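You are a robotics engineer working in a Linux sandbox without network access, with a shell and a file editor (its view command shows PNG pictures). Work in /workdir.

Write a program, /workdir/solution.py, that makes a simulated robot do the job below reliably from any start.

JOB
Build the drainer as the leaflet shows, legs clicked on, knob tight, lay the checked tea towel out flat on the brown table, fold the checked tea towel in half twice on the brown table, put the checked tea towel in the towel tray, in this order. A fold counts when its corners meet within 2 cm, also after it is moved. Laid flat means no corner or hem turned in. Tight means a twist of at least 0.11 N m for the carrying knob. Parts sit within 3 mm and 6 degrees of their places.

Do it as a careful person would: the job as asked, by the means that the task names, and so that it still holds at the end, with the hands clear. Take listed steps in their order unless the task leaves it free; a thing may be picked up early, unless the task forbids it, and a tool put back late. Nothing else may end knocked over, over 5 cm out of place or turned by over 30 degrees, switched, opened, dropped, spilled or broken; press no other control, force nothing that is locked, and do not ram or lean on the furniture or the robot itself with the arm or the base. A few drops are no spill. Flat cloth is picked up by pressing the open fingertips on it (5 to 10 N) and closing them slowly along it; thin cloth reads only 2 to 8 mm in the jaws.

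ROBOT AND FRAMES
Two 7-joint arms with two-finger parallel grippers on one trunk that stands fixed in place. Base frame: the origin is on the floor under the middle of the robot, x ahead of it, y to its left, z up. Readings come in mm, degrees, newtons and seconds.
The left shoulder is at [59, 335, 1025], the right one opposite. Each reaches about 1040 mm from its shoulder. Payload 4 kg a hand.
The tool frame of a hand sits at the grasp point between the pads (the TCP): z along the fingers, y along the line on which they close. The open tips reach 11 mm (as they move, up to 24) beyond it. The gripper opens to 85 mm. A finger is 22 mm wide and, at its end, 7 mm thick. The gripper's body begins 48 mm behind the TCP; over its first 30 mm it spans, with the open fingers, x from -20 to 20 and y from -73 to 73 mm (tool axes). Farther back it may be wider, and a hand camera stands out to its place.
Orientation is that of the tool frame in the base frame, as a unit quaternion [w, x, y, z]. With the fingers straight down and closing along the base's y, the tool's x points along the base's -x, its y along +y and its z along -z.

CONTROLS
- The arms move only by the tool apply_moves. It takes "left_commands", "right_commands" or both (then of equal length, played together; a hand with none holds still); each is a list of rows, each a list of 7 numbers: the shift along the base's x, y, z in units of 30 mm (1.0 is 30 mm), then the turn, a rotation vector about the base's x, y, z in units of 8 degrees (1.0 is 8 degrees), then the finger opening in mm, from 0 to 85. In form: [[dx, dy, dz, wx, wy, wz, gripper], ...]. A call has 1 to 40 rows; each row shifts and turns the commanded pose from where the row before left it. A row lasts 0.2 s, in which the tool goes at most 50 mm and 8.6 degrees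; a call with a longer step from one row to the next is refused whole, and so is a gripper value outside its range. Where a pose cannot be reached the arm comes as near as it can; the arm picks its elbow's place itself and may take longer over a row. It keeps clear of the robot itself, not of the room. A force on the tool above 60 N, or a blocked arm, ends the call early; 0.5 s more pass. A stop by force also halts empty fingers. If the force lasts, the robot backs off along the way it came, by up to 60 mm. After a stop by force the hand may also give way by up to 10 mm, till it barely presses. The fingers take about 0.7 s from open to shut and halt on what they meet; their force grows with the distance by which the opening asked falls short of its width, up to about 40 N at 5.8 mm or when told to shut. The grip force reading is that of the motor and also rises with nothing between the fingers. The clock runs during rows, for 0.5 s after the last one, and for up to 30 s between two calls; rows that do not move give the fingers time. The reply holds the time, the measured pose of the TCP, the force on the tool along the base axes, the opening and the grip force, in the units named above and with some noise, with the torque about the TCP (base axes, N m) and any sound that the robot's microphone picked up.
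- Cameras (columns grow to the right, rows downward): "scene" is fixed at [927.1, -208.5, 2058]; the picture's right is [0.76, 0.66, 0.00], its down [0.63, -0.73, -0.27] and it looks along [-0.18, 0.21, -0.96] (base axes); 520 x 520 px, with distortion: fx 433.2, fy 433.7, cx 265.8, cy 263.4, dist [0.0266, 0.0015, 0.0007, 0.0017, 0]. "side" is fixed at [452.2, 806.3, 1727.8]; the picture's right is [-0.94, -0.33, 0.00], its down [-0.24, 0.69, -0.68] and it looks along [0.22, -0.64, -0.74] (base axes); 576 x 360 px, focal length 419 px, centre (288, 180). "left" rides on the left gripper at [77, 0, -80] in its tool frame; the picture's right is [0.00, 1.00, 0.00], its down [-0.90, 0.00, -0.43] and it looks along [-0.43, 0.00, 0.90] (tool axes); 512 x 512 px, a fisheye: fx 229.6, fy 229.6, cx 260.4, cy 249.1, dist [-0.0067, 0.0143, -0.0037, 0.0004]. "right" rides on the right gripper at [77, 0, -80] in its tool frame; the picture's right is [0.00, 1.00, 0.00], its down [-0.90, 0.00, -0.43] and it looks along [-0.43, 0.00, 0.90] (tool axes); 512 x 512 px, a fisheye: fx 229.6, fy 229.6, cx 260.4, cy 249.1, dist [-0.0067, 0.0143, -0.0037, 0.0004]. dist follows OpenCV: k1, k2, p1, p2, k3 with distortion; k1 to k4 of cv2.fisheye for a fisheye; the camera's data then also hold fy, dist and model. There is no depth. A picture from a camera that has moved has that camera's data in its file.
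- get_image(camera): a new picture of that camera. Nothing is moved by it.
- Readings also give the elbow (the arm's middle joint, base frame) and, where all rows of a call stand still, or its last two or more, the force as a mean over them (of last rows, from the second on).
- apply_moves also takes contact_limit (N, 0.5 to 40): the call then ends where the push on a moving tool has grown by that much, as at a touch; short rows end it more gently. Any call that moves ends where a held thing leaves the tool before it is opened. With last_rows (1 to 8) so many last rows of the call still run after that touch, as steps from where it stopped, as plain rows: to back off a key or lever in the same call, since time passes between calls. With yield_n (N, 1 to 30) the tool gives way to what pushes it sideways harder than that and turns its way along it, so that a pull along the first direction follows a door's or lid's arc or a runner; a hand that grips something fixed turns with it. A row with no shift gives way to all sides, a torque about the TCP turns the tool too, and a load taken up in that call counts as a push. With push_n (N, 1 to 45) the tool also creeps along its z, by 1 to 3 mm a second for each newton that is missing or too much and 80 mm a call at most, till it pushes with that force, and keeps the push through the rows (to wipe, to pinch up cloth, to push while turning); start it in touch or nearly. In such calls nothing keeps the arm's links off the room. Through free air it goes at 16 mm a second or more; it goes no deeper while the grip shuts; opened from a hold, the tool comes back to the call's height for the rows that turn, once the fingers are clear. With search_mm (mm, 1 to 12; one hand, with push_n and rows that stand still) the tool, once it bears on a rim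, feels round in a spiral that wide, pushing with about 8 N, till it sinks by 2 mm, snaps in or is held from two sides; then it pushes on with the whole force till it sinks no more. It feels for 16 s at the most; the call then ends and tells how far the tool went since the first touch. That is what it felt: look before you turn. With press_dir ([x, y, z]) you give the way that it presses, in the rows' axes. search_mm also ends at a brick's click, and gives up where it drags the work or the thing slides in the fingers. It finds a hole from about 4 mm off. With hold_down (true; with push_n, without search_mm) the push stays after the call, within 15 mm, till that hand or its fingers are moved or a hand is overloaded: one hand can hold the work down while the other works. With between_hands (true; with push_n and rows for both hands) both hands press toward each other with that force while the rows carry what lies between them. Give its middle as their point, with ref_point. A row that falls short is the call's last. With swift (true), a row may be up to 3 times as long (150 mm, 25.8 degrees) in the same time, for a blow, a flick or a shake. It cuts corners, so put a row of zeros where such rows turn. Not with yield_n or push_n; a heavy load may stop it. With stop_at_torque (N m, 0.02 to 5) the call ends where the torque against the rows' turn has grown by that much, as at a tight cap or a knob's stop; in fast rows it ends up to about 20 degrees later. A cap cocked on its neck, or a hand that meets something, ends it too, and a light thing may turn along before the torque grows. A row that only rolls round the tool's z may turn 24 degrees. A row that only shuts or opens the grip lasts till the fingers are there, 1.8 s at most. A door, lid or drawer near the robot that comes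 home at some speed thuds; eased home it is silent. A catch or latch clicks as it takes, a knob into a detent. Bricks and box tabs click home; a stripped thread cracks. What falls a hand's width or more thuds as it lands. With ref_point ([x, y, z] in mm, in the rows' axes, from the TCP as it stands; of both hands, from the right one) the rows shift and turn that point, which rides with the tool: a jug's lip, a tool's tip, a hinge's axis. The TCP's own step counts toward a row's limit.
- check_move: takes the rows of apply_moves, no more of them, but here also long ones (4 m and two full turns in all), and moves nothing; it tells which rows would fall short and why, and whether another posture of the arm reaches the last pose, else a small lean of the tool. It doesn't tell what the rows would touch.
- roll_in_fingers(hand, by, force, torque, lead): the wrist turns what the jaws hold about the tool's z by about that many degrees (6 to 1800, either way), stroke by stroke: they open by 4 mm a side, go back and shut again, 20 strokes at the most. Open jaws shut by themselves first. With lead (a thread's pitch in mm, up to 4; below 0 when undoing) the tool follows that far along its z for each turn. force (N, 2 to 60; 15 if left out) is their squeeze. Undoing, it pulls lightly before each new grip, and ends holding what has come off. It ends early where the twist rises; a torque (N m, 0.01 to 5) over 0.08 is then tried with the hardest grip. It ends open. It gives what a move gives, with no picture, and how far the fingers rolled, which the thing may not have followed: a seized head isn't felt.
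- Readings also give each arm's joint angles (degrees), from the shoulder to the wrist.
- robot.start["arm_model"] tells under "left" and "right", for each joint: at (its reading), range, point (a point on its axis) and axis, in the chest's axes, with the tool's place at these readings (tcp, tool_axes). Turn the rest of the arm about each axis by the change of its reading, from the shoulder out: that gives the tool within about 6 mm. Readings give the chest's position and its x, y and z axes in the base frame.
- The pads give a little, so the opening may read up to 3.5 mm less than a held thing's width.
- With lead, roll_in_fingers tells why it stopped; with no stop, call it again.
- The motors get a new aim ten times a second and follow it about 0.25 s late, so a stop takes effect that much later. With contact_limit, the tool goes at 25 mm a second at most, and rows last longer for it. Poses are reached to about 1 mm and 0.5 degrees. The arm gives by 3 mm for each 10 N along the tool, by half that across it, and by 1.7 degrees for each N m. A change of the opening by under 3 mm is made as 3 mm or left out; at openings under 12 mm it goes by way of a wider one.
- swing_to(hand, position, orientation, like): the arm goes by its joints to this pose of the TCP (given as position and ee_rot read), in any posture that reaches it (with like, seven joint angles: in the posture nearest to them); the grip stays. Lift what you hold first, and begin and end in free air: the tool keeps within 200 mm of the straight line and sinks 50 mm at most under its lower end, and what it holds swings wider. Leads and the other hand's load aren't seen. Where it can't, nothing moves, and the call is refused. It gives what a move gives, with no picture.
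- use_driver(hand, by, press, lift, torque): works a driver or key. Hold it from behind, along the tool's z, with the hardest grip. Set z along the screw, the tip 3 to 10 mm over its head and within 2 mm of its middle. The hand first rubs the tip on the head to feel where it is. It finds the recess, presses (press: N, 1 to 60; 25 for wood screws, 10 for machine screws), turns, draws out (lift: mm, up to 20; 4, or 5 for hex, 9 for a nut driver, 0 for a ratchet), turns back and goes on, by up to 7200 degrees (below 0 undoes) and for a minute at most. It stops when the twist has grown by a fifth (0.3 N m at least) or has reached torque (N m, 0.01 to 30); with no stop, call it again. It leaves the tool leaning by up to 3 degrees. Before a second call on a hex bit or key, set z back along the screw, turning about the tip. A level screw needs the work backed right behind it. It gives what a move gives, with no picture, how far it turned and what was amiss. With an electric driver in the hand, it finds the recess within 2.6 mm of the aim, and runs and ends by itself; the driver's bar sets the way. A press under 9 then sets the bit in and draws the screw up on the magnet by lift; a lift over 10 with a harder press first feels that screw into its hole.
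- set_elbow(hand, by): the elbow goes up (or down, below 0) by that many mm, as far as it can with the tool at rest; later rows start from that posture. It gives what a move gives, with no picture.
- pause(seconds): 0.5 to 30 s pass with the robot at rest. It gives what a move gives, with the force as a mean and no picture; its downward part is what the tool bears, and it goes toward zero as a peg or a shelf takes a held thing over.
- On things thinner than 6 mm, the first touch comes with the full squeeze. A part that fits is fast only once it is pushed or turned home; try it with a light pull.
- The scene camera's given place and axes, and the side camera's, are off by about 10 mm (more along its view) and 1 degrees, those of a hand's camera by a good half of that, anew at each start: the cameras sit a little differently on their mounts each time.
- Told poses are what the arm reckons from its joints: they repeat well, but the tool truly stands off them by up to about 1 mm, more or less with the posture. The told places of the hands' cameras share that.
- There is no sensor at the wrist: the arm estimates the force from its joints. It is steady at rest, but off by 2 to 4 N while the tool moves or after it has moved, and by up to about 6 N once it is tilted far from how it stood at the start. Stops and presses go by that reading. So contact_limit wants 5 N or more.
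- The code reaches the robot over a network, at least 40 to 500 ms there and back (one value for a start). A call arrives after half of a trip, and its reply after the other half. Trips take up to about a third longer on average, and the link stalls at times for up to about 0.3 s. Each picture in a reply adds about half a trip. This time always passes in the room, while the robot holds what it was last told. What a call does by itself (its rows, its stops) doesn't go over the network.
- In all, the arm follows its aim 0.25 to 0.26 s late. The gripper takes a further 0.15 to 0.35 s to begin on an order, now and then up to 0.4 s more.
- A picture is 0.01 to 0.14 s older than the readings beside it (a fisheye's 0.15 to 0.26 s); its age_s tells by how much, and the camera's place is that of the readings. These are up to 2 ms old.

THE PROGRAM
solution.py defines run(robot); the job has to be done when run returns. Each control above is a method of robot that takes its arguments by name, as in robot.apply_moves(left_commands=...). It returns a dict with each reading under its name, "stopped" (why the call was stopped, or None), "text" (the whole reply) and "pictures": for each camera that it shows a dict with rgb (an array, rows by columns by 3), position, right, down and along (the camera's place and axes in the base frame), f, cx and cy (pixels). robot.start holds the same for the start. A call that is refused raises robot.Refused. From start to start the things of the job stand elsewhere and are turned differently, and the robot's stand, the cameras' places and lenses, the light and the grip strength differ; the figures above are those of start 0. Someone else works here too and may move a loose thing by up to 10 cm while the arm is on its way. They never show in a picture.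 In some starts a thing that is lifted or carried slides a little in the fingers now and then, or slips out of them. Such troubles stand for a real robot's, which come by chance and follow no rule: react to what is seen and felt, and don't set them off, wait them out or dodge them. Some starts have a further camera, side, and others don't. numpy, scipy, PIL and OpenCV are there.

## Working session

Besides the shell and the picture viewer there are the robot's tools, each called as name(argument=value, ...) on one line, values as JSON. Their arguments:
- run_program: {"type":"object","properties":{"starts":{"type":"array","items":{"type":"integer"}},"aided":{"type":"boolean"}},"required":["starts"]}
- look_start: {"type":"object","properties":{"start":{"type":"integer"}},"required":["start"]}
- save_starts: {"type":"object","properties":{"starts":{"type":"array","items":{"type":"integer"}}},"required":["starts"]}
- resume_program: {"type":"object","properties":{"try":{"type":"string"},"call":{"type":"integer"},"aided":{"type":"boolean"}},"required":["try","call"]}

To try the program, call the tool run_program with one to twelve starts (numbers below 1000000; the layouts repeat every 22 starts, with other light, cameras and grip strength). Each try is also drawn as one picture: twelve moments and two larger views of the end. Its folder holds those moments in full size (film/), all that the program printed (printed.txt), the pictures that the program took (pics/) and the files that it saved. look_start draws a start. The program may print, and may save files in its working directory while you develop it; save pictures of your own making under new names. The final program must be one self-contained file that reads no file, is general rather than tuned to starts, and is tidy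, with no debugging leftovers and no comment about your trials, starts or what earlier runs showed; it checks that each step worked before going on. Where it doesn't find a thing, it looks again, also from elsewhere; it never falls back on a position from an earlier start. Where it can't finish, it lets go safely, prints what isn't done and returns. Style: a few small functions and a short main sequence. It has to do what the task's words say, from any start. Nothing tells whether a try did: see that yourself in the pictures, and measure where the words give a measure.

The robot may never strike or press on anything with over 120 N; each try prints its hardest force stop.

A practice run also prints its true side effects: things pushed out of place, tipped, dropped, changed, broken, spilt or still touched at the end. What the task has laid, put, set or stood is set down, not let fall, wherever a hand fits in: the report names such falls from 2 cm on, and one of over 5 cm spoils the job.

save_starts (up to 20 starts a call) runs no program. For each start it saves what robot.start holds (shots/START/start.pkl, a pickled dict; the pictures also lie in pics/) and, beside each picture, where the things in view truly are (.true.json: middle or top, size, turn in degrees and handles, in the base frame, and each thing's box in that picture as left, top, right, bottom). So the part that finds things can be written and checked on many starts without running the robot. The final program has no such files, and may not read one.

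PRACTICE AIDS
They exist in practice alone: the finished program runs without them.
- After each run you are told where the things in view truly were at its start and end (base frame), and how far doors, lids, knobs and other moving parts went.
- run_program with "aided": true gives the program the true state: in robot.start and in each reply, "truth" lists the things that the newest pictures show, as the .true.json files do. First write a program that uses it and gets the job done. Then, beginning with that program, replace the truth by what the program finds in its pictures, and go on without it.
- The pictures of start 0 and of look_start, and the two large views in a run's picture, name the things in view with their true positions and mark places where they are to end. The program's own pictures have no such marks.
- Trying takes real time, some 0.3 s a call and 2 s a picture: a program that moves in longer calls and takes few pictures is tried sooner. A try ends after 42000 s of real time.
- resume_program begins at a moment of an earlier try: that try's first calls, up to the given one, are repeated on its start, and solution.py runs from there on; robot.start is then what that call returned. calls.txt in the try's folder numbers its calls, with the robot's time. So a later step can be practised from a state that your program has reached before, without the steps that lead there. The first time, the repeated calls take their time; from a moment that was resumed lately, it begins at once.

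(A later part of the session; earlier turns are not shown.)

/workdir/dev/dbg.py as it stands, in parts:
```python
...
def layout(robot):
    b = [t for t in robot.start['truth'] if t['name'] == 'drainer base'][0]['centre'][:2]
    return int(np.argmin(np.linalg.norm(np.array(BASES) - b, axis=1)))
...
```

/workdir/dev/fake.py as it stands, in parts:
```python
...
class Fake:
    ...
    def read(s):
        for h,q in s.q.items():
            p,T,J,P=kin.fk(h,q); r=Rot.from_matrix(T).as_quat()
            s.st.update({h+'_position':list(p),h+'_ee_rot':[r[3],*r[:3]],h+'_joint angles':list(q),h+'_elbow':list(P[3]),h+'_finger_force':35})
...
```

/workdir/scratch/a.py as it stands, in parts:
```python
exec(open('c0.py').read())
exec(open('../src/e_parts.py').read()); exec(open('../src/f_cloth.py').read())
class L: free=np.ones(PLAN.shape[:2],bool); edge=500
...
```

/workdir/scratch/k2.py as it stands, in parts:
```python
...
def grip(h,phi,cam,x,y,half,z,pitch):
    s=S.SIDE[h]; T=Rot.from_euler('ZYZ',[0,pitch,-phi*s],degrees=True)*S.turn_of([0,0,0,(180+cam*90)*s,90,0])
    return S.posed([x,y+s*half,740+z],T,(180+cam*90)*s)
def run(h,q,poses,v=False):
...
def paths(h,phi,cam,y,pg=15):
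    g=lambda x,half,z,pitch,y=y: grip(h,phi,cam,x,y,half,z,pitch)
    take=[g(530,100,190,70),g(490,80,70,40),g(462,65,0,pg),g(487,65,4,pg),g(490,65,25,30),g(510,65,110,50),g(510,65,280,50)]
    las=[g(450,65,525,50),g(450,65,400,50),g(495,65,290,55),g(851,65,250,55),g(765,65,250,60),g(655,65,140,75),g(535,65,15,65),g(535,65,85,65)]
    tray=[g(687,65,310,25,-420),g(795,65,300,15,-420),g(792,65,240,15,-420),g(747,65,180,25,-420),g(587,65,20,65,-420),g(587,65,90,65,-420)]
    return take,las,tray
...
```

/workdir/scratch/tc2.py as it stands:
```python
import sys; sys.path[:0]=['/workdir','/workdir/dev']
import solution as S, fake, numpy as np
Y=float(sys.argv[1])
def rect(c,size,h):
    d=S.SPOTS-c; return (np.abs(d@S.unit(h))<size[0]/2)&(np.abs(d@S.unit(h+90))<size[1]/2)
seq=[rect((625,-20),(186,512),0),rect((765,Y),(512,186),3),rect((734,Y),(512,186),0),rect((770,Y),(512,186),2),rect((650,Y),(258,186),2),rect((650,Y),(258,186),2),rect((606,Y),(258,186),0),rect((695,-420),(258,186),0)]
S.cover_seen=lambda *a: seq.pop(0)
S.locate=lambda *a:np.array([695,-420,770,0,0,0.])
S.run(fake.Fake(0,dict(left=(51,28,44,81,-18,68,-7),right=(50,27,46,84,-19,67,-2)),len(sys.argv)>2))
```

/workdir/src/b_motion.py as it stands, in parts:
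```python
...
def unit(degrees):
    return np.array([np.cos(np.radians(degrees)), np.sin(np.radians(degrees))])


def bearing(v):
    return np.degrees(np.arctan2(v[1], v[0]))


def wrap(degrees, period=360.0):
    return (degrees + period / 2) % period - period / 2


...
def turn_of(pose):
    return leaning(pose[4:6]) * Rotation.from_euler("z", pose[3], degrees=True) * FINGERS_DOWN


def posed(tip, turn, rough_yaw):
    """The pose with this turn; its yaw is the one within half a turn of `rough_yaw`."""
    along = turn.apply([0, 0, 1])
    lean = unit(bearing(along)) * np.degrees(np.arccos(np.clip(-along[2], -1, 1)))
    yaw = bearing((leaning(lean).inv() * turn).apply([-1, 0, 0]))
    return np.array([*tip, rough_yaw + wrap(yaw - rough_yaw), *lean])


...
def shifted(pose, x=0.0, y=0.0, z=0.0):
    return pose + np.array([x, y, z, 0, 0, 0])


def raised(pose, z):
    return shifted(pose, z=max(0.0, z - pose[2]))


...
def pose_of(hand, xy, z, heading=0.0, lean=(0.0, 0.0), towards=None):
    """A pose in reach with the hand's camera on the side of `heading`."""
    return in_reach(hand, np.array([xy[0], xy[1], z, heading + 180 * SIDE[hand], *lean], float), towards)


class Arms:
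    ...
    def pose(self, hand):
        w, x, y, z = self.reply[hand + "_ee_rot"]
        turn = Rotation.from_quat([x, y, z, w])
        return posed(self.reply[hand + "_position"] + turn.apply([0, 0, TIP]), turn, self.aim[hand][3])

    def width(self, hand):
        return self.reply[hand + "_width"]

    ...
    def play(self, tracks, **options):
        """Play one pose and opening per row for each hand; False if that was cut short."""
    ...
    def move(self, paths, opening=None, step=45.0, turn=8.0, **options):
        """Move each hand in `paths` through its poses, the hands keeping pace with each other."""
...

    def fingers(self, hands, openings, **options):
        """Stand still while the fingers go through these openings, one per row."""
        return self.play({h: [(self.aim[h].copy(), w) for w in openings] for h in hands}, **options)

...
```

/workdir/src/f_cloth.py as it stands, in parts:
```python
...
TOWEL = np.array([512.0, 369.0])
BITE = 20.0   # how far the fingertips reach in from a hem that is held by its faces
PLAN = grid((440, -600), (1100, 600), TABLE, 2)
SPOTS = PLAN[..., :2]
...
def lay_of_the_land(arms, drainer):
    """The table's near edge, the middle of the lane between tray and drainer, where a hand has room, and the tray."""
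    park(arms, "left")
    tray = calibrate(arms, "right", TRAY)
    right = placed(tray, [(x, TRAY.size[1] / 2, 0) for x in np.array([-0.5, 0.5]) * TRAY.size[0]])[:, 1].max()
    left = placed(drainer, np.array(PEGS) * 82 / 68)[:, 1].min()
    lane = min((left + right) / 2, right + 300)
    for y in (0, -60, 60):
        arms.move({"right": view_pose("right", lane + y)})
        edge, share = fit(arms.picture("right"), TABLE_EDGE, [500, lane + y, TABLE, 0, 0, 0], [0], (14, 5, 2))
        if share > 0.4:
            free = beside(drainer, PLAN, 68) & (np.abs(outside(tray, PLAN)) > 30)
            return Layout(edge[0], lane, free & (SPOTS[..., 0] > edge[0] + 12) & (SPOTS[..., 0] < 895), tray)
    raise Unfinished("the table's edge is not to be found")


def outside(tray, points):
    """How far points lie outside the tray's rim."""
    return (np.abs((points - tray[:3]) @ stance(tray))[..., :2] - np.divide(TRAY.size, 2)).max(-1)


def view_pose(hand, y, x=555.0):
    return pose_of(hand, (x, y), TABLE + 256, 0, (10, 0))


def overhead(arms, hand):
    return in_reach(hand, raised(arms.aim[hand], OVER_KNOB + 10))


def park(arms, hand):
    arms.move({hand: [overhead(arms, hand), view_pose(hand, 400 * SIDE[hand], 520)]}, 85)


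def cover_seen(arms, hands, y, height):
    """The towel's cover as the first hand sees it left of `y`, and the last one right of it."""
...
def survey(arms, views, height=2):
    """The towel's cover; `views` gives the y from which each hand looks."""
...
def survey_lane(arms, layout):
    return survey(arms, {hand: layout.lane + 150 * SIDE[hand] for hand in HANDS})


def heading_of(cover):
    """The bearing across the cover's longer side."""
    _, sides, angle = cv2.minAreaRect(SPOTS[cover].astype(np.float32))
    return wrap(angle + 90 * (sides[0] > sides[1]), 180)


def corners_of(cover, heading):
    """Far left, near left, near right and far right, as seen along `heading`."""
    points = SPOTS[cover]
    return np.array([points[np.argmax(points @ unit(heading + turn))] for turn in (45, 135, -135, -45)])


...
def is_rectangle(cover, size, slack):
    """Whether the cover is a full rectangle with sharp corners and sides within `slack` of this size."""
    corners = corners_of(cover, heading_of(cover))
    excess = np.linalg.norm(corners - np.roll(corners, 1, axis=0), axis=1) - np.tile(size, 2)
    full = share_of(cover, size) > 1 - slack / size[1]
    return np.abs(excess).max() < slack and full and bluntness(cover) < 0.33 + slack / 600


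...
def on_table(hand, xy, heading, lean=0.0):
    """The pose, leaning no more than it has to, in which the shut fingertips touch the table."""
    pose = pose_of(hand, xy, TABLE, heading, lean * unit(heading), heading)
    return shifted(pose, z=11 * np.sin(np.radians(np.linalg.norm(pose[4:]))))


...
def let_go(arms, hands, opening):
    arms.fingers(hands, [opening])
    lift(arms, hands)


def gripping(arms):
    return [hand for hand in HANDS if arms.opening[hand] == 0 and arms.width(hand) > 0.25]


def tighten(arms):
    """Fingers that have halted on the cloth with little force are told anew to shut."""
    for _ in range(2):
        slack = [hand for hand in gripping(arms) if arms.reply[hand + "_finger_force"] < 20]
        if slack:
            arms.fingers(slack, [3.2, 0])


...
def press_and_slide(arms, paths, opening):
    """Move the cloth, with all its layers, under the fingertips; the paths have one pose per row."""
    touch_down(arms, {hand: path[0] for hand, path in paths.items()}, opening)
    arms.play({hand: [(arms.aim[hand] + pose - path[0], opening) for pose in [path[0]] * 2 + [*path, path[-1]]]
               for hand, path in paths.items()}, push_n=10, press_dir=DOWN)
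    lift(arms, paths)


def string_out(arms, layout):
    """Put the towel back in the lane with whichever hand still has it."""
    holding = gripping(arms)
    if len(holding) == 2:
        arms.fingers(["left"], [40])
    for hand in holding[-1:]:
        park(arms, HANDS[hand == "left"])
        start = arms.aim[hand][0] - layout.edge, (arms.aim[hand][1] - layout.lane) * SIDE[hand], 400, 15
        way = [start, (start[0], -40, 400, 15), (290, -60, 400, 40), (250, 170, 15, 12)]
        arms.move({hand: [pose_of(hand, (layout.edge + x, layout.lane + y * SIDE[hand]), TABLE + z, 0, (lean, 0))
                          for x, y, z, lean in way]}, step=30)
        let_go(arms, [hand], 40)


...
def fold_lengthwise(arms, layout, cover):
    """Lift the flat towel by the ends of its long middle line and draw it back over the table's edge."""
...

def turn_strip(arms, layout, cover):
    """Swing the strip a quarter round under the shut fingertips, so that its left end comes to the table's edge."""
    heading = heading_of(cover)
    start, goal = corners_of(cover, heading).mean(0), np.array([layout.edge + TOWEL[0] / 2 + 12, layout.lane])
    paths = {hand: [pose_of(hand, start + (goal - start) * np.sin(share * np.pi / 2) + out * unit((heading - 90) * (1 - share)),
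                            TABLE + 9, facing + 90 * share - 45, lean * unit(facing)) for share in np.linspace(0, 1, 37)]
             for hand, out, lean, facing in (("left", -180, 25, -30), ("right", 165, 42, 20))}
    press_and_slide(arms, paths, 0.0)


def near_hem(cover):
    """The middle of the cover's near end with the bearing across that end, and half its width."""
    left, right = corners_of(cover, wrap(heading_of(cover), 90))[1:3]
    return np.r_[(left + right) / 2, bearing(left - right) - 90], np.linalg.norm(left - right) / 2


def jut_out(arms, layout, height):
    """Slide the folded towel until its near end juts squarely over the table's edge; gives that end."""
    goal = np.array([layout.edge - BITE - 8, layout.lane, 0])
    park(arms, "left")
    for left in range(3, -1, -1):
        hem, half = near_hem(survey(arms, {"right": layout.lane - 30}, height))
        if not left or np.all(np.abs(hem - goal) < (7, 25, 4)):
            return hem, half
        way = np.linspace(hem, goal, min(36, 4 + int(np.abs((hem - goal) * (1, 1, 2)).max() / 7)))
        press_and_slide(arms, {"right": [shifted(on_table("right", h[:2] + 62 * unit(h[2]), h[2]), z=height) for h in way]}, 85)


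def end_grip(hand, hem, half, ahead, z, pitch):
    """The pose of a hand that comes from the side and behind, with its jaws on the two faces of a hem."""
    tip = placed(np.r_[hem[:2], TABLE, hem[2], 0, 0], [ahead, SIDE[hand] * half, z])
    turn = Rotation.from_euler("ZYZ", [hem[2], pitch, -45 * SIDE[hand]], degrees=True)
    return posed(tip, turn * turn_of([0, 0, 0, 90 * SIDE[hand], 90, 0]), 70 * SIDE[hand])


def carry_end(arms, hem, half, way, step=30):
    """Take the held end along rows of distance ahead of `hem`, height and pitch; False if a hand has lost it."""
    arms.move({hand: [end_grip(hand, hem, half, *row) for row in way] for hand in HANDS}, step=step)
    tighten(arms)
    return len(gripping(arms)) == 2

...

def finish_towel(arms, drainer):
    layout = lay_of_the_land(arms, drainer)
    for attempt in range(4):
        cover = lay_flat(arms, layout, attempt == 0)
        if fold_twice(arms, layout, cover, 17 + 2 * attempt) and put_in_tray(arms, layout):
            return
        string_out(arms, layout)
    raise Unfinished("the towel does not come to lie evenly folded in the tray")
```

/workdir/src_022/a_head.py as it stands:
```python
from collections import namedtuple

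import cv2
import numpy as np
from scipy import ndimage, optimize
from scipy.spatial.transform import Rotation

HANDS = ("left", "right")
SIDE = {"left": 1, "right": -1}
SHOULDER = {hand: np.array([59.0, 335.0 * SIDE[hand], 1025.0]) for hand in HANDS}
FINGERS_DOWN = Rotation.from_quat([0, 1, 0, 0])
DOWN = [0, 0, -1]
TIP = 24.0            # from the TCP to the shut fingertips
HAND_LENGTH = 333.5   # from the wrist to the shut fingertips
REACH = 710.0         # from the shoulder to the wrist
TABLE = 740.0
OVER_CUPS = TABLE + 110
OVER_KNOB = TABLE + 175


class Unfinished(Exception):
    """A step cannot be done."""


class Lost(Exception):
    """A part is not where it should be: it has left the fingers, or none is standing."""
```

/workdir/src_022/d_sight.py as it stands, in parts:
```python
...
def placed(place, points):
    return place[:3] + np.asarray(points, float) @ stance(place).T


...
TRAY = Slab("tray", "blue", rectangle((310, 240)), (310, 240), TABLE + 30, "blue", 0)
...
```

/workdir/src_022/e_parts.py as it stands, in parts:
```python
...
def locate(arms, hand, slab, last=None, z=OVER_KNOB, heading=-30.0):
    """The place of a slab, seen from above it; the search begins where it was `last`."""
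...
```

```bash
cd /workdir && cat > scratch/k3.py <<'P'
from k2 import *
def sols(h,pose,n=60):
    R=S.turn_of(pose); t=pose[:3]-R.apply([0,0,24]); T=R.as_matrix(); rng=np.random.default_rng(0); out=[]
    for _ in range(n):
        q=rng.uniform(kin.LO,kin.HI)*[.5,.6,.6,1,1,1,1]; q[1]=abs(q[1])
        for _ in range(25):
            F=kin.fk(h,q); e=np.r_[(t-F[0])/1000,Rot.from_matrix(T@F[1].T).as_rotvec()]; J=F[2]
            d=np.degrees(J.T@np.linalg.solve(J@J.T+1e-3*np.eye(6),e)); q=np.clip(q+d/max(1,np.abs(d).max()/25),kin.LO,kin.HI)
        F=kin.fk(h,q)
        if np.linalg.norm(F[0]-t)<1 and np.abs(F[1]-T).max()<.01 and q[1]>0: out.append((q,F[3][3]))
    return sorted(out,key=lambda s:(s[0][5]>0,s[0][2]))
if __name__=='__main__':
  for h,phi,cam,y in (('right',50,-1,-120),('left',45,-1,-120),('left',30,1,-120)):
    g=lambda x,half,z,pitch,y=y: grip(h,phi,cam,x,y,half,z,pitch)
    take=[g(487,65,4,15),g(495,65,25,30),g(520,65,110,50),g(520,65,280,50)]; _,las,tray=paths(h,phi,cam,y)
    print(h,phi,cam); last=None
    for q,e in sols(h,take[0],150):
        if last is not None and np.abs(q-last).max()<14: continue
        last=q; w1,q1=run(h,q,take); w2,_=run(h,q1,take[-1:]+las); w3,_=run(h,q1,take[-1:]+tray)
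        w0,q0=run(h,q,[take[0],g(478,120,-5,15),g(490,125,70,45),g(530,130,190,60)])
        print(np.int32(q),np.int32(e),' | '.join('miss%d f%d ey%d m%d(j%d)'%(w['miss'],w['fast'],w['ey'],w['m'],w['j']) for w in (w0,w1,w2,w3)),np.int32(q0))
P
cd scratch; time python3 k3.py
```

```text
right 50 -1
[-87 126 -60 127 -55 -12 -91] [  69 -673  782] miss6 f48 ey743 m3(j7) | miss0 f6 ey708 m0(j2) | miss0 f8 ey703 m16(j2) | miss0 f5 ey719 m14(j2) [  10   43   55  115  -81   97 -171]
[ -84  122  -58  127  -36   -8 -111] [  84 -686  802] miss3 f41 ey743 m0(j7) | miss0 f12 ey719 m4(j2) | miss0 f8 ey703 m26(j4) | miss0 f5 ey729 m18(j2) [   0   36   36  114  -76   83 -174]
[ -83  120  -56  127  -10   -6 -137] [  95 -694  817] miss3 f47 ey743 m0(j7) | miss3 f51 ey722 m0(j7) | miss695 f180 ey389 m0(j7) | miss21 f5 ey509 m0(j7) [   0   35   35  114  -75   81 -174]
[ -81  118  -55  127   17   -6 -167] [ 106 -700  831] miss3 f39 ey743 m0(j7) | miss3 f52 ey722 m0(j7) | miss695 f180 ey389 m0(j7) | miss21 f5 ey508 m0(j7) [  -3   35   32  114  -75   80 -174]
[-80 116 -53 127  35  -7 175] [ 114 -704  841] miss0 f5 ey743 m0(j7) | miss0 f5 ey721 m2(j7) | miss0 f8 ey653 m26(j4) | miss0 f5 ey715 m6(j7) [-67  57 -69 111  -6  30 125]
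[-65 100 -38 127  76 -34 126] [ 228 -709  954] miss0 f13 ey731 m16(j4) | miss0 f7 ey708 m13(j4) | miss0 f8 ey678 m26(j4) | miss0 f5 ey734 m23(j7) [-48  38 -33 112 126 -47 -11]
[-52  91 -25 127  77 -54 119] [ 312 -666 1015] miss0 f11 ey692 m16(j4) | miss0 f21 ey662 m13(j4) | miss0 f8 ey623 m24(j6) | miss0 f5 ey661 m26(j5) [-41  35 -21 112 120 -53  -7]
[-36  86  -9 128  76 -75 114] [ 393 -585 1054] miss0 f9 ey617 m15(j4) | miss0 f13 ey579 m12(j4) | miss0 f8 ey527 m25(j4) | miss0 f5 ey606 m26(j4) [-25  33   0 113 112 -64   0]
[-22  84   4 128  73 -93 109] [ 444 -496 1061] miss0 f8 ey535 m14(j4) | miss0 f11 ey490 m12(j4) | miss0 f8 ey412 m24(j4) | miss0 f5 ey559 m23(j6) [ -9  34  23 114 106 -75   3]
[ -11   86   15  128   70 -108  104] [ 470 -420 1048] miss0 f8 ey463 m7(j6) | miss0 f10 ey415 m11(j6) | miss0 f8 ey345 m23(j4) | miss0 f5 ey529 m14(j6) [  3  38  42 114 101 -87   6]
[-83 120 -57 127 164   6  47] [  94 -693  815] miss0 f7 ey743 m8(j2) | miss0 f11 ey722 m8(j2) | miss0 f8 ey631 m21(j6) | miss0 f5 ey671 m21(j5) [-56  42 -45 112 135 -41 -19]
[ -82  118  -55  127 -175    6   26] [ 101 -698  825] miss0 f8 ey743 m0(j5) | miss0 f10 ey722 m0(j5) | miss0 f8 ey671 m0(j5) | miss0 f5 ey728 m2(j5) [ -68   61  -75  111 -174  -30  -65]
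[ -79  115  -53  127 -135    9  -15] [ 122 -707  850] miss0 f5 ey743 m0(j5) | miss0 f8 ey721 m0(j5) | miss0 f8 ey671 m0(j5) | miss0 f5 ey728 m1(j5) [ -68   61  -75  111 -174  -30  -65]
[ -54   93  -28  127 -102   50  -58] [ 296 -677 1005] miss4 f43 ey702 m1(j7) | miss8 f37 ey691 m13(j4) | miss0 f8 ey684 m16(j5) | miss0 f5 ey734 m24(j2) [   3   37   42  115  -77   87 -173]
[ -31   85   -5  128 -104   82  -67] [ 412 -556 1059] miss5 f47 ey591 m3(j7) | miss5 f62 ey550 m0(j7) | miss695 f180 ey389 m0(j7) | miss20 f5 ey506 m0(j7) [   9   42   54  115  -80   96 -171]
[ -17   85    9  128 -107  100  -72] [ 458 -461 1057] miss99 f57 ey502 m1(j6) | miss12 f53 ey456 m2(j7) | miss537 f118 ey527 m0(j7) | miss19 f8 ey489 m0(j7) [  34   48   88  115  -86  115 -167]
[  -6   88   20  129 -111  115  -78] [ 477 -381 1036] miss0 f7 ey429 m0(j6) | miss38 f45 ey376 m3(j7) | miss695 f180 ey389 m0(j7) | miss19 f7 ey489 m0(j7) [   8   41   51  114  -80   93 -172]
left 45 -1
[-15 113 -53 127  33 -76 160] [431 438 858] miss0 f11 ey526 m6(j4) | miss0 f8 ey481 m11(j7) | miss46 f26 ey482 m3(j7) | miss117 f35 ey463 m0(j7) [-28  46 -65 118 -50  -3 142]
[ -6 103 -43 127  32 -86 144] [467 380 931] miss0 f8 ey490 m6(j4) | miss0 f8 ey447 m13(j4) | miss0 f11 ey474 m17(j7) | miss1 f21 ey414 m21(j7) [-28  45 -62 118 -20  -2 111]
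[  3  95 -33 127  29 -95 130] [478 309 989] miss0 f8 ey471 m6(j4) | miss0 f9 ey413 m12(j4) | miss0 f13 ey433 m28(j4) | miss0 f5 ey394 m29(j4) [-27  44 -61 118   6  -2  84]
[  16   88  -20  128   23 -103  112] [ 465  218 1039] miss0 f10 ey463 m5(j4) | miss0 f9 ey398 m12(j4) | miss0 f8 ey425 m28(j4) | miss0 f5 ey378 m29(j4) [-26  42 -59 118  46  -3  43]
[  27   84   -9  128   16 -108   97] [ 434  142 1062] miss1 f15 ey438 m2(j6) | miss0 f9 ey380 m12(j4) | miss0 f9 ey466 m28(j4) | miss0 f7 ey356 m29(j4) [-22  38 -52 118  74  -8  13]
[  39   83    2  128    8 -112   81] [ 388   70 1069] miss0 f20 ey396 m1(j6) | miss0 f9 ey313 m9(j6) | miss0 f16 ey341 m27(j4) | miss0 f5 ey302 m28(j4) [-15  33 -39 119  80 -17   4]
[  50   85   14  129    0 -113   64] [ 331   10 1059] miss513 f107 ey487 m0(j6) | miss0 f8 ey259 m7(j6) | miss0 f8 ey357 m26(j5) | miss0 f12 ey248 m27(j4) [  2  28 -14 119  81 -31  -1]
[  61   88   25  129   -9 -111   47] [ 265  -37 1031] miss65 f49 ey15 m0(j6) | miss0 f7 ey202 m8(j6) | miss0 f10 ey376 m18(j5) | miss0 f5 ey188 m27(j4) [ 63  57  85 121  71 -96 -19]
[  73   95   37  129  -18 -107   29] [188 -68 982] miss65 f48 ey15 m0(j6) | miss0 f8 ey90 m10(j4) | miss0 f8 ey187 m25(j4) | miss0 f5 ey78 m26(j4) [ 63  57  85 121  70 -96 -19]
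[ 84 105  49 130 -25 -99   9] [103 -72 908] miss764 f195 ey513 m0(j6) | miss0 f9 ey0 m10(j4) | miss0 f8 ey128 m19(j6) | miss0 f5 ey0 m25(j6) [  5 -43 -95 121 175 -22 158]
[ 94 116  58 130 -29 -90  -7] [ 39 -42 830] miss55 f37 ey4 m0(j6) | miss0 f8 ey0 m4(j6) | miss0 f8 ey121 m0(j6) | miss0 f5 ey0 m7(j6) [  63   60   88  121   69 -100  -20]
[ -23  126  -62  127 -148   67   -2] [372 473 782] miss0 f22 ey536 m0(j2) | miss2 f38 ey471 m0(j5) | miss0 f8 ey430 m0(j5) | miss0 f5 ey379 m0(j5) [ -27   44  -61  118 -174    2  -94]
[ -14  112  -52  127 -146   78  -21] [436 432 867] miss0 f21 ey504 m0(j5) | miss2 f37 ey443 m0(j5) | miss0 f8 ey429 m0(j5) | miss0 f5 ey379 m0(j5) [ -27   44  -61  118 -174    2  -94]
[  -3  101  -41  127 -148   89  -38] [472 362 948] miss0 f13 ey471 m0(j5) | miss0 f25 ey402 m0(j5) | miss0 f8 ey430 m0(j5) | miss0 f5 ey379 m0(j5) [ -27   44  -61  118 -174    2  -94]
[  10   90  -26  128 -153  100  -59] [ 474  257 1020] miss0 f8 ey467 m6(j4) | miss0 f9 ey400 m0(j5) | miss0 f8 ey429 m0(j5) | miss0 f5 ey379 m0(j5) [ -26   43  -60  118 -153    2 -116]
[  21   86  -15  128 -159  106  -73] [ 453  183 1052] miss1 f15 ey447 m3(j6) | miss0 f10 ey391 m10(j5) | miss0 f8 ey443 m9(j5) | miss0 f6 ey370 m0(j5) [ -24   40  -54  118 -110    6 -160]
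[  39   83    2  128 -171  112  -98] [ 387   69 1069] miss4 f20 ey420 m1(j6) | miss0 f21 ey344 m4(j5) | miss16 f22 ey485 m0(j7) | miss0 f6 ey327 m13(j7) [ -19   36  -46  119 -101   13 -171]
[  60   88   23  129  171  111 -130] [ 273  -32 1035] miss289 f31 ey0 m0(j6) | miss235 f73 ey442 m0(j5) | miss0 f8 ey415 m1(j5) | miss0 f5 ey388 m0(j5) [  85   83   33  145  175   98 -175]
[  69   93   33  129  164  108 -144] [211 -61 999] miss289 f16 ey0 m0(j6) | miss267 f15 ey0 m0(j5) | miss305 f125 ey376 m0(j4) | miss388 f97 ey366 m0(j4) [  85   83   33  145  175   98 -175]
[  81  101   44  129  156  102 -163] [131 -75 935] miss289 f15 ey0 m0(j7) | miss270 f6 ey0 m0(j5) | miss583 f197 ey274 m0(j4) | miss849 f265 ey104 m0(j4) [  85   83   33  145  175   98 -175]
[ 93 115  57 130 150  91 175] [ 47 -48 841] miss129 f18 ey85 m0(j2) | miss96 f27 ey97 m0(j2) | miss169 f8 ey224 m0(j6) | miss78 f5 ey79 m0(j6) [ 48 125 142 111 170 117  81]
left 30 1
[ -2 126 -67 126  29 -99  -3] [403 355 782] miss0 f8 ey425 m0(j2) | miss0 f9 ey355 m0(j2) | miss0 f7 ey365 m0(j6) | miss0 f5 ey305 m10(j6) [ -11   93 -124  116  -68  -96    2]
[   2  115  -59  126   23 -106  -18] [441 320 847] miss0 f8 ey469 m4(j4) | miss0 f9 ey378 m11(j2) | miss0 f7 ey399 m11(j6) | miss0 f5 ey352 m23(j6) [ -17   82 -112  116  -74  -79   -2]
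[  12  101  -46  127   11 -112  -41] [464 244 943] miss0 f9 ey487 m1(j6) | miss0 f8 ey418 m7(j6) | miss0 f7 ey425 m33(j4) | miss0 f5 ey400 m34(j4) [-23  62 -92 116 -82 -52  -7]
[  20   94  -37  127    2 -114  -57] [454 186 998] miss4 f32 ey484 m0(j6) | miss0 f8 ey392 m7(j6) | miss0 f14 ey421 m33(j4) | miss0 f5 ey375 m34(j4) [ -20   75 -104  116  -77  -69   -4]
[  29   87  -27  127   -6 -113  -73] [ 428  126 1042] miss4 f34 ey351 m0(j6) | miss29 f31 ey316 m8(j6) | miss4 f26 ey368 m13(j5) | miss0 f24 ey283 m34(j4) [  -4   27  -39  116   32    3 -139]
[  38   83  -17  127  -14 -111  -87] [ 389   72 1072] miss0 f22 ey359 m2(j4) | miss0 f12 ey280 m11(j6) | miss6 f33 ey353 m31(j4) | miss0 f5 ey252 m33(j4) [  -6   27  -42  116   51    4 -158]
[  50   80   -5  128  -21 -106 -102] [ 329   13 1091] miss0 f12 ey350 m0(j6) | miss0 f11 ey278 m11(j4) | miss0 f7 ey345 m32(j4) | miss0 f6 ey260 m33(j4) [  -4   26  -39  116   29    3 -136]
[  63   80    8  128  -28  -98 -119] [ 247  -41 1090] miss2 f35 ey365 m2(j4) | miss0 f10 ey287 m11(j4) | miss0 f7 ey340 m32(j4) | miss0 f8 ey266 m20(j7) [  -8   28  -45  116   64    6 -170]
[  76   83   22  128  -32  -89 -134] [ 166  -74 1068] miss3 f37 ey367 m1(j4) | miss0 f13 ey297 m10(j4) | miss0 f10 ey354 m18(j7) | miss0 f10 ey274 m0(j7) [  -8   29  -46  116   66    6 -172]
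[  88   89   35  129  -33  -79 -149] [  79  -90 1022] miss3 f39 ey368 m1(j7) | miss0 f21 ey307 m0(j7) | miss0 f12 ey363 m7(j7) | miss0 f13 ey279 m0(j7) [  -8   29  -46  116   67    6 -173]
[ 100   99   48  129  -31  -68 -167] [ -7 -78 947] miss4 f41 ey369 m0(j7) | miss0 f21 ey307 m0(j7) | miss0 f12 ey363 m7(j7) | miss0 f13 ey279 m0(j7) [  -9   29  -47  116   69    7 -174]
[109 110  58 129 -26 -59 175] [-59 -43 872] miss0 f9 ey0 m1(j4) | miss0 f9 ey44 m1(j7) | miss0 f7 ey111 m21(j7) | miss0 f6 ey33 m31(j4) [ 77  63 100 119  77 -88 143]
[   0  122  -64  126 -152  102  171] [418 344 805] miss263 f8 ey446 m0(j5) | miss258 f6 ey364 m0(j5) | miss419 f11 ey373 m0(j2) | miss252 f11 ey256 m0(j2) [ -17  126  -68  145 -175   98  161]
[   8  106  -51  127 -163  110  148] [460 276 907] miss282 f8 ey512 m0(j5) | miss294 f14 ey410 m0(j5) | miss430 f11 ey373 m0(j4) | miss292 f11 ey352 m0(j4) [ -25  103  -49  145 -175   77  137]
[  18   96  -40  127 -174  113  128] [460 206 981] miss261 f28 ey434 m0(j5) | miss293 f17 ey397 m0(j5) | miss430 f11 ey373 m0(j4) | miss292 f11 ey348 m0(j4) [ -16  126  -69  145 -175   99  161]
[ 30  87 -26 127 172 113 105] [ 424  120 1046] miss36 f29 ey341 m0(j5) | miss13 f58 ey311 m3(j5) | miss0 f26 ey297 m1(j7) | miss0 f9 ey196 m31(j7) [ -1  25 -35 116 174  -2  77]
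[ 42  82 -14 127 163 109  88] [ 372   53 1080] miss18 f18 ey341 m0(j5) | miss0 f11 ey274 m9(j5) | miss5 f57 ey310 m0(j5) | miss0 f5 ey254 m25(j5) [ -1  25 -35 116 174  -2  77]
[ 54  80   0 128 155 103  71] [ 303   -6 1094] miss618 f61 ey339 m0(j4) | miss0 f11 ey279 m0(j5) | miss1 f65 ey311 m0(j5) | miss0 f6 ey260 m2(j5) [ -1  25 -34 116 165  -2  85]
[ 69  81  14 128 149  94  54] [ 212  -57 1083] miss119 f70 ey373 m0(j4) | miss0 f19 ey279 m0(j5) | miss1 f72 ey312 m0(j5) | miss0 f6 ey260 m2(j5) [  3  24 -29 116 128  -4 122]
[ 92  92  39 129 146  76  25] [  50  -90 1001] miss569 f172 ey588 m0(j4) | miss5 f31 ey278 m1(j5) | miss1 f62 ey311 m0(j5) | miss0 f6 ey259 m3(j5) [ -21   72 -102  115  101   65  174]
[105 105  53 129 150  63   3] [-37 -62 908] miss449 f136 ey473 m0(j4) | miss6 f32 ey279 m1(j5) | miss1 f65 ey311 m0(j5) | miss0 f6 ey259 m3(j5) [-23  53 -83 115  94  40 171]
real	0m8.225s
user	0m8.391s
sys	0m0.028s
```

```bash
cd /workdir && grep -h "< lay_of_the_land" runs/02[12]_start*/log.txt | cut -c1-80 | head -20; python3 - <<'P'
p='src/b_motion.py'; s=open(p).read()
s=s.replace('''    def fingers(self''','''    def swing(self, hand, pose, posture):
        """Go to a pose in free air by the joints, in the posture nearest to the given one."""
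        turn = turn_of(pose)
        reply = self.robot.swing_to(hand=hand, position=(pose[:3] - turn.apply([0, 0, TIP])).tolist(),
                                    orientation=np.roll(turn.as_quat(), 1).tolist(), like=posture)
        self.aim[hand] = pose.copy()
        self.take(reply)

    def fingers(self''')
open(p,'w').write(s)
p='src/a_head.py'; s=open(p).read()
s=s.replace('''TABLE = 740.0''','''WRIST_DOWN = [15, 22, 20, 90, -10, 68, 0]   # joint angles of two postures with the elbow up
WRIST_BACK = [-5, 25, 0, 112, 100, -60, 5]
TABLE = 740.0''')
open(p,'w').write(s)

p='src/f_cloth.py'; s=open(p).read()
s=s.replace('''    arms.move({hand: [overhead(arms, hand), view_pose(hand, 400 * SIDE[hand], 520)]}, 85)
''','''    pose = view_pose(hand, 400 * SIDE[hand], 520)
    if arms.reply[hand + "_joint angles"][5] < 0:
        arms.move({hand: raised(arms.aim[hand], pose[2])}, 85)
        arms.swing(hand, pose, WRIST_DOWN)
    else:
        arms.move({hand: [overhead(arms, hand), pose]}, 85)
''')
s=s.replace("BITE = 20.0 ","BITE = 17.0 ")
a=s.index("def turn_strip"); b=s.index("def finish_towel")
s=s[:a]+'''def turn_strip(arms, layout, cover):
    """Swing the strip a quarter round under the shut fingertips, so that its left end comes near the table's edge."""
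    heading = heading_of(cover)
    start, goal = corners_of(cover, heading).mean(0), np.array([layout.edge + TOWEL[0] / 2 + 18, layout.lane - 40])

    def pose(hand, out, lean, towards, share):
        middle = start + (goal - start) * [np.sin(share * np.pi / 2), share ** 3]
        pose = pose_of(hand, middle + out * unit((heading - 90) * (1 - share)), TABLE, towards + 90 * share - 45,
                       lean * (0.3 + 0.7 * share) * unit(towards))
        return shifted(pose, z=13 * np.sin(np.radians(np.hypot(*pose[4:]))))

    press_and_slide(arms, {hand: [pose(hand, *stance, share) for share in np.linspace(0, 1, 37)]
                           for hand, *stance in (("left", -180, 25, -30), ("right", 165, 42, 20))}, 0.0)


def near_hem(cover):
    """The middle of the cover's near end with the bearing across that end, and half its width."""
    left, right = corners_of(cover, wrap(heading_of(cover), 90))[1:3]
    return np.r_[(left + right) / 2, bearing(left - right) - 90], np.linalg.norm(left - right) / 2


def jut_out(arms, layout, height):
    """Slide the folded towel until its near end juts squarely over the table's edge; gives that end."""
    park(arms, "left")
    aimed = False
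    for _ in range(6):
        hem, half = near_hem(survey(arms, {"right": layout.lane - 50}, height))
        if aimed and hem[0] < layout.edge - 3:
            break
        aimed = hem[0] > layout.edge + 3 and abs(hem[2]) < 12
        goal, inside = (-26, 62) if aimed else (30, 200)
        goal = np.array([layout.edge + goal, np.clip(hem[1], layout.lane - 70, layout.lane - 10), 0])
        way = np.linspace(hem, goal, min(36, 4 + int(np.abs((hem - goal) * (1, 1, 2)).max() / 7)))
        press_and_slide(arms, {"right": [shifted(on_table("right", h[:2] + inside * unit(h[2]), h[2]), z=height) for h in way]}, 85)
    return hem, half


def end_grip(hand, hem, half, ahead, z, pitch):
    """The pose of a hand that comes from the side and behind, with its jaws on the two faces of a hem."""
    tip = placed(np.r_[hem[:2], TABLE, hem[2], 0, 0], [ahead, SIDE[hand] * half, z])
    turn = Rotation.from_euler("ZYZ", [hem[2], pitch, -48 * SIDE[hand]], degrees=True)
    return posed(tip, turn * turn_of([0, 0, 0, 90 * SIDE[hand], 90, 0]), 70 * SIDE[hand])


def carry_end(arms, hem, half, way, step=30):
    """Take the held end along rows of distance ahead of `hem`, height and pitch."""
    arms.move({hand: [end_grip(hand, hem, half, *row) for row in way] for hand in HANDS}, step=step)
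    tighten(arms)


def take_end(arms, layout, height):
    """Take the folded towel by both near corners, with all its layers, and lift them; gives where, and the hands' half span."""
    for _ in range(3):
        hem, half = jut_out(arms, layout, height)
        hem, half = np.array([layout.edge - 6, hem[1], 0]), half - 26
        way = [(half + 70, 30, 260, 50), (half + 70, 5, 90, 40), (half + 62, -8, -8, 15), (half, 0, -8, 15)]
        for hand in HANDS[::-1]:
            arms.swing(hand, end_grip(hand, hem, *way[0]), WRIST_BACK)
        arms.move({hand: [end_grip(hand, hem, *row) for row in way[1:]] for hand in HANDS}, 70)
        arms.play({hand: [(end_grip(hand, hem, half, 0, min(height, 34 - 0.6 * w), 15), w) for w in (60, 50, 40, 25, 10, 0, 0)]
                   for hand in HANDS})
        tighten(arms)
        if len(gripping(arms)) == 2:
            carry_end(arms, hem, half, [(2, 25, 25), (20, 110, 45), (20, 280, 50)])
            return hem, half
        arms.fingers(HANDS, [70])
        arms.move({hand: [end_grip(hand, hem, *row) for row in way[2::-1]] for hand in HANDS})
        park(arms, "right")
    raise Unfinished("the folded towel's end cannot be gripped")


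def lay_end(arms, hem, half, z):
    """Lay the held end down on `hem` and let go; False if a hand had lost it."""
    carry_end(arms, hem, half, [(BITE + 30, z + 30, 70), (BITE, z, 65)], 12)
    held = len(gripping(arms)) == 2
    let_go(arms, HANDS, 26)
    for hand in HANDS:
        park(arms, hand)
    return held


def fold_across(arms, layout):
    """Hang the strip up by one end, draw its lower half on to the table and lay the held end back on the other."""
    edge, half = take_end(arms, layout, 4)
    carry_end(arms, edge, half, [(-40, 525, 50), (-40, 400, 50)])
    carry_end(arms, edge, half, [(5, 290, 55), (150, 250, 55), (370, 250, 55), (285, 250, 60), (175, 140, 75)], 25)
    cover = cover_seen(arms, HANDS[::-1], edge[1], 3) & (SPOTS[..., 0] < edge[0] + 130)
    seen = cover.sum() > 500
    return lay_end(arms, near_hem(cover)[0] if seen else edge + [30, 0, 0], half, 15) and seen


def fold_twice(arms, layout, cover, slack):
    """Fold the flat towel in half twice; False if a fold does not come out even."""
    fold_lengthwise(arms, layout, cover)
    cover = survey_lane(arms, layout)
    if not is_rectangle(cover, TOWEL / [1, 2], slack):
        return False
    turn_strip(arms, layout, cover)
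    return fold_across(arms, layout) and is_rectangle(survey(arms, {"right": layout.lane - 50}, 6), TOWEL / 2, slack)


# ---------------------------------------------------------------- putting the towel away

def put_in_tray(arms, layout):
    """Hang the folded towel over the tray's far end and lay it in; False if it does not come to lie there."""
    tray = locate(arms, "right", TRAY, layout.tray, OVER_KNOB + 60, 45.0)
    hem, half = np.r_[placed(tray, [-TOWEL[0] / 4, 0, 0])[:2], tray[3]], take_end(arms, layout, 6)[1]
    carry_end(arms, hem, half, [(120, 310, 25), (228, 300, 15)])
    carry_end(arms, hem, half, [(225, 240, 15), (180, 180, 25)], 20)
    return lay_end(arms, hem, half, 22) and outside(tray, PLAN[survey(arms, {"right": tray[1]}, 10)]).max() < 5


'''+s[b:]
s=s.replace("            return\n        string_out(arms, layout)\n    raise Unfinished(\"the towel does not come to lie evenly","            return\n    raise Unfinished(\"the towel does not come to lie evenly")
s=s.replace("pose(hand, *stance, share)","pose(hand, *role, share)").replace("for hand, *stance in","for hand, *role in")
open(p,'w').write(s)
p='dev/exp9.py'; s=open(p).read()
s=s.replace('''        park(arms, "left")\n''','').replace("lane - 30","lane - 50")
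open(p,'w').write(s)
P
cat >> dev/fake.py <<'P'
    def swing_to(s,hand,position,orientation,like):
        T=Rot.from_quat(np.roll(orientation,-1)).as_matrix(); p=np.array(position); q=np.array(like,float)
        for i in range(80):
            F=kin.fk(hand,q); e=np.r_[(p-F[0])/1000,Rot.from_matrix(T@F[1].T).as_rotvec()]; J=F[2]; Ji=J.T@np.linalg.inv(J@J.T+1e-4*np.eye(6))
            d=np.degrees(Ji@e)+(i<70)*.3*(np.eye(7)-np.linalg.pinv(J)@J)@(like-q); q=np.clip(q+d/max(1,np.abs(d).max()/15),kin.LO,kin.HI)
        path=np.array([kin.fk(hand,s.q[hand]+(q-s.q[hand])*t)[0] for t in np.linspace(0,1,21)]); dev=np.linalg.norm(np.cross(path-path[0],(p-path[0])/np.linalg.norm(p-path[0])),axis=1).max()
        s.q[hand]=q; s.st=copy.deepcopy(s.st); s.read(); s.st['text']=''; s.st['stopped']=None; s.st['time']+=3
        if s.verbose or dev>190: print('swing',hand,np.int32(q),np.int32(s.st[hand+'_elbow']),'off line',int(dev),'sink',int(min(path[0,2],p[2])-path[:,2].min()))
        return s.st
P
sh mk.sh dev/trace.py dev/clear.py dev/ctrace.py dev/exp9.py; cd scratch; python3 tc2.py -56 v
```

```text
< lay_of_the_land L(495.1,-1.1,[698.0,-421.3,770.0,-0.1,0.0,0.0])
< lay_of_the_land L(495.1,-7.4,[697.7,-418.4,770.0,-0.6,0.0,0.0])
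< lay_of_the_land L(495.3,-24.6,[690.7,-419.4,770.0,0.1,0.0,0.0])
< lay_of_the_land L(494.7,-1.6,[690.0,-412.5,770.0,0.5,0.0,0.0])
< lay_of_the_land L(496.5,-1.7,[697.6,-422.2,770.0,-0.2,0.0,0.0])
< lay_of_the_land L(496.7,-8.5,[695.9,-426.2,770.0,0.0,0.0,0.0])
< lay_of_the_land L(494.4,-14.1,[698.7,-420.5,770.0,0.4,0.0,0.0])
< lay_of_the_land L(494.6,-2.8,[694.0,-423.1,770.0,0.1,0.0,0.0])
< lay_of_the_land L(494.1,2.8,[698.0,-418.3,770.0,0.4,0.0,0.0])
< lay_of_the_land L(495.7,-2.9,[692.4,-423.9,770.0,-0.4,0.0,0.0])
< lay_of_the_land L(496.0,-8.2,[694.7,-421.0,770.0,-0.1,0.0,0.0])
< lay_of_the_land L(494.7,-23.1,[694.2,-419.8,770.0,0.2,0.0,0.0])
< lay_of_the_land L(495.2,-4.0,[694.4,-419.6,770.0,0.1,0.0,0.0])
< lay_of_the_land L(495.7,-15.7,[695.4,-420.1,770.0,0.1,0.0,0.0])
< lay_of_the_land L(495.1,1.5,[694.6,-419.3,770.0,0.3,0.0,0.0])
< lay_of_the_land L(493.9,2.0,[693.9,-418.9,770.0,0.3,0.0,0.0])
< lay_of_the_land L(495.2,-22.2,[694.9,-419.4,770.0,0.3,0.0,0.0])
< lay_of_the_land L(495.3,1.8,[695.0,-418.8,770.0,0.2,0.0,0.0])
1384 solution.py
#1 l [550,134,1019] q[51,28,43,81,-18,67,-7] e[193,176,1393] r [550,-165,1019] q[49,27,46,84,-19,67,-2] e[191,-184,1397] 
#2 l [622,161,790] q[23,48,14,84,-19,42,73] e[350,206,1302] r [620,-186,791] q[34,48,35,93,-46,39,-2] e[325,-154,1299] 
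#3 l [622,161,768] q[23,50,14,84,-19,40,74] e[360,204,1291] r [620,-186,769] q[33,50,33,93,-48,37,0] e[336,-154,1288] 
#4 l [580,-50,770] q[55,52,30,92,-58,22,-4] e[254,55,1277] r [919,-61,769] q[21,75,16,39,-33,25,66] e[442,-187,1126] 
#5 l [580,-50,840] q[60,47,39,91,-51,31,-12] e[219,61,1307] r [919,-61,839] q[21,70,18,38,-31,31,64] e[430,-187,1164] 
#6 l [515,399,1019] q[29,20,55,95,-22,64,30] e[195,261,1417] {'ARMS': -153}
#7 r [550,-65,1019] q[57,33,47,74,-22,71,-12] e[194,-134,1372] 
#8 r [572,-66,780] q[45,55,35,77,-34,57,0] e[309,-86,1260] 
#9 r [572,-66,758] q[44,57,34,78,-35,55,0] e[316,-83,1249] 
#10 r [531,-70,758] q[48,53,34,87,-36,50,0] e[291,-78,1270] 
#11 r [531,-70,828] q[50,47,38,85,-32,58,-3] e[266,-92,1304] 
#12 r [550,-65,1019] q[57,33,46,74,-21,71,-12] e[194,-135,1372] 
swing right [-14  19   6 122 101 -62   5] [ 197 -370 1420] off line 277 sink 1
swing left [  0  18   0 125  86 -47   5] [ 190  336 1424] off line 150 sink 10
#13 l [474,27,736] q[9,89,-7,129,37,-106,108] e[475,262,1031] r [474,-139,736] q[-17,89,-5,130,61,-93,117] e[460,-459,1026] {'left lim4': 141}
#14 l [474,27,748] q[9,87,-8,131,37,-106,108] e[475,263,1043] r [474,-139,748] q[-17,88,-5,132,61,-93,117] e[460,-459,1038] 
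#15 l [499,27,1032] q[-21,21,-43,123,78,-24,6] e[195,390,1418] r [499,-139,1032] q[-24,16,-19,124,97,-46,0] e[162,-381,1429] 
#16 l [439,27,1152] q[-29,-3,-42,117,106,-42,-36] e[28,320,1444] r [439,-139,1152] q[-27,-4,-16,119,111,-62,-27] e[26,-318,1444] 
#17 l [660,27,895] q[-2,50,-17,82,127,-42,-51] e[381,349,1295] r [660,-139,895] q[-8,48,-8,83,123,-54,-42] e[371,-384,1302] 
#18 l [522,20,769] q[-30,91,-74,117,132,30,-10] e[416,554,1022] r [527,-147,769] q[-24,58,-24,115,91,-31,22] e[382,-483,1246] 
#19 l [522,20,769] q[-30,91,-74,117,132,30,-10] e[416,554,1022] r [527,-147,769] q[-24,58,-24,115,91,-31,22] e[382,-483,1246] 
#20 l [522,20,839] q[-30,79,-77,118,120,27,-10] e[409,551,1105] r [527,-147,839] q[-24,47,-24,116,100,-34,6] e[339,-462,1310] 
#21 l [515,400,1019] q[-56,35,-77,92,39,71,-25] e[182,535,1371] 
#22 r [527,-147,1010] q[-22,24,-20,109,119,-50,-29] e[215,-400,1409] 
swing right [ 6 15 21 94 -9 61 17] [ 175 -322 1429] off line 215 sink 0
#23 r [550,-65,1019] q[39,29,15,74,-2,68,-26] e[221,-201,1391] 
True
#24 l [515,400,1019] q[-56,35,-77,92,39,71,-25] e[182,535,1371] 
#25 r [550,-65,1019] q[39,29,15,74,-2,68,-26] e[221,-201,1391] 
#26 r [583,-57,781] q[32,53,10,73,-9,54,-18] e[347,-153,1275] 
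#27 r [583,-57,759] q[32,55,9,73,-10,51,-17] e[355,-149,1264] 
#28 r [531,-60,759] q[35,50,10,85,-11,45,-21] e[327,-145,1292] 
#29 r [531,-60,829] q[36,44,11,83,-9,53,-22] e[300,-161,1326] 
#30 r [550,-65,1019] q[40,29,15,74,-3,68,-26] e[221,-201,1391] 
swing right [-14  19   6 122 101 -62   5] [ 197 -370 1420] off line 264 sink 0
swing left [  0  18   0 125  86 -47   5] [ 190  336 1424] off line 147 sink 31
#31 l [474,27,736] q[9,89,-7,129,37,-106,108] e[475,262,1031] r [474,-139,736] q[-17,89,-5,130,61,-93,117] e[460,-459,1026] {'left lim4': 141}
#32 l [474,27,750] q[9,87,-8,131,37,-106,108] e[474,263,1045] r [474,-139,750] q[-17,87,-6,132,61,-93,117] e[459,-459,1040] 
#33 l [499,27,1032] q[-21,21,-43,123,78,-24,6] e[195,390,1418] r [499,-139,1032] q[-24,16,-19,124,97,-46,0] e[162,-381,1429] 
#34 l [779,-336,1044] q[36,65,-11,43,36,-9,54] e[372,107,1198] r [779,-503,1044] q[-42,62,-12,51,107,-77,10] e[331,-585,1220] 
#35 l [732,-336,926] q[39,67,-5,55,24,-17,54] e[363,85,1184] r [732,-503,926] q[-43,65,-9,62,110,-76,15] e[331,-598,1201] 
#36 l [577,-336,776] q[30,72,-32,66,30,0,41] e[406,129,1154] r [577,-503,776] q[-40,65,5,73,126,-77,-4] e[346,-583,1200] 
#37 l [577,-336,776] q[30,72,-32,66,30,0,41] e[406,129,1154] r [577,-503,776] q[-40,65,5,73,126,-77,-4] e[346,-583,1200] 
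#38 l [577,-336,846] q[29,66,-34,67,29,5,41] e[395,144,1198] r [577,-503,846] q[-40,58,5,74,127,-81,-9] e[329,-566,1246] 
#39 l [515,400,1019] q[-25,16,-20,93,5,60,4] e[165,387,1428] 
#40 r [577,-503,1010] q[-40,45,6,67,129,-94,-24] e[285,-527,1319] 
swing right [ 6 15 21 94 -9 61 17] [ 175 -322 1429] off line 255 sink 0
#41 r [550,-419,1019] q[3,20,21,87,-11,63,20] e[211,-326,1417] 
True
t 128.4
```

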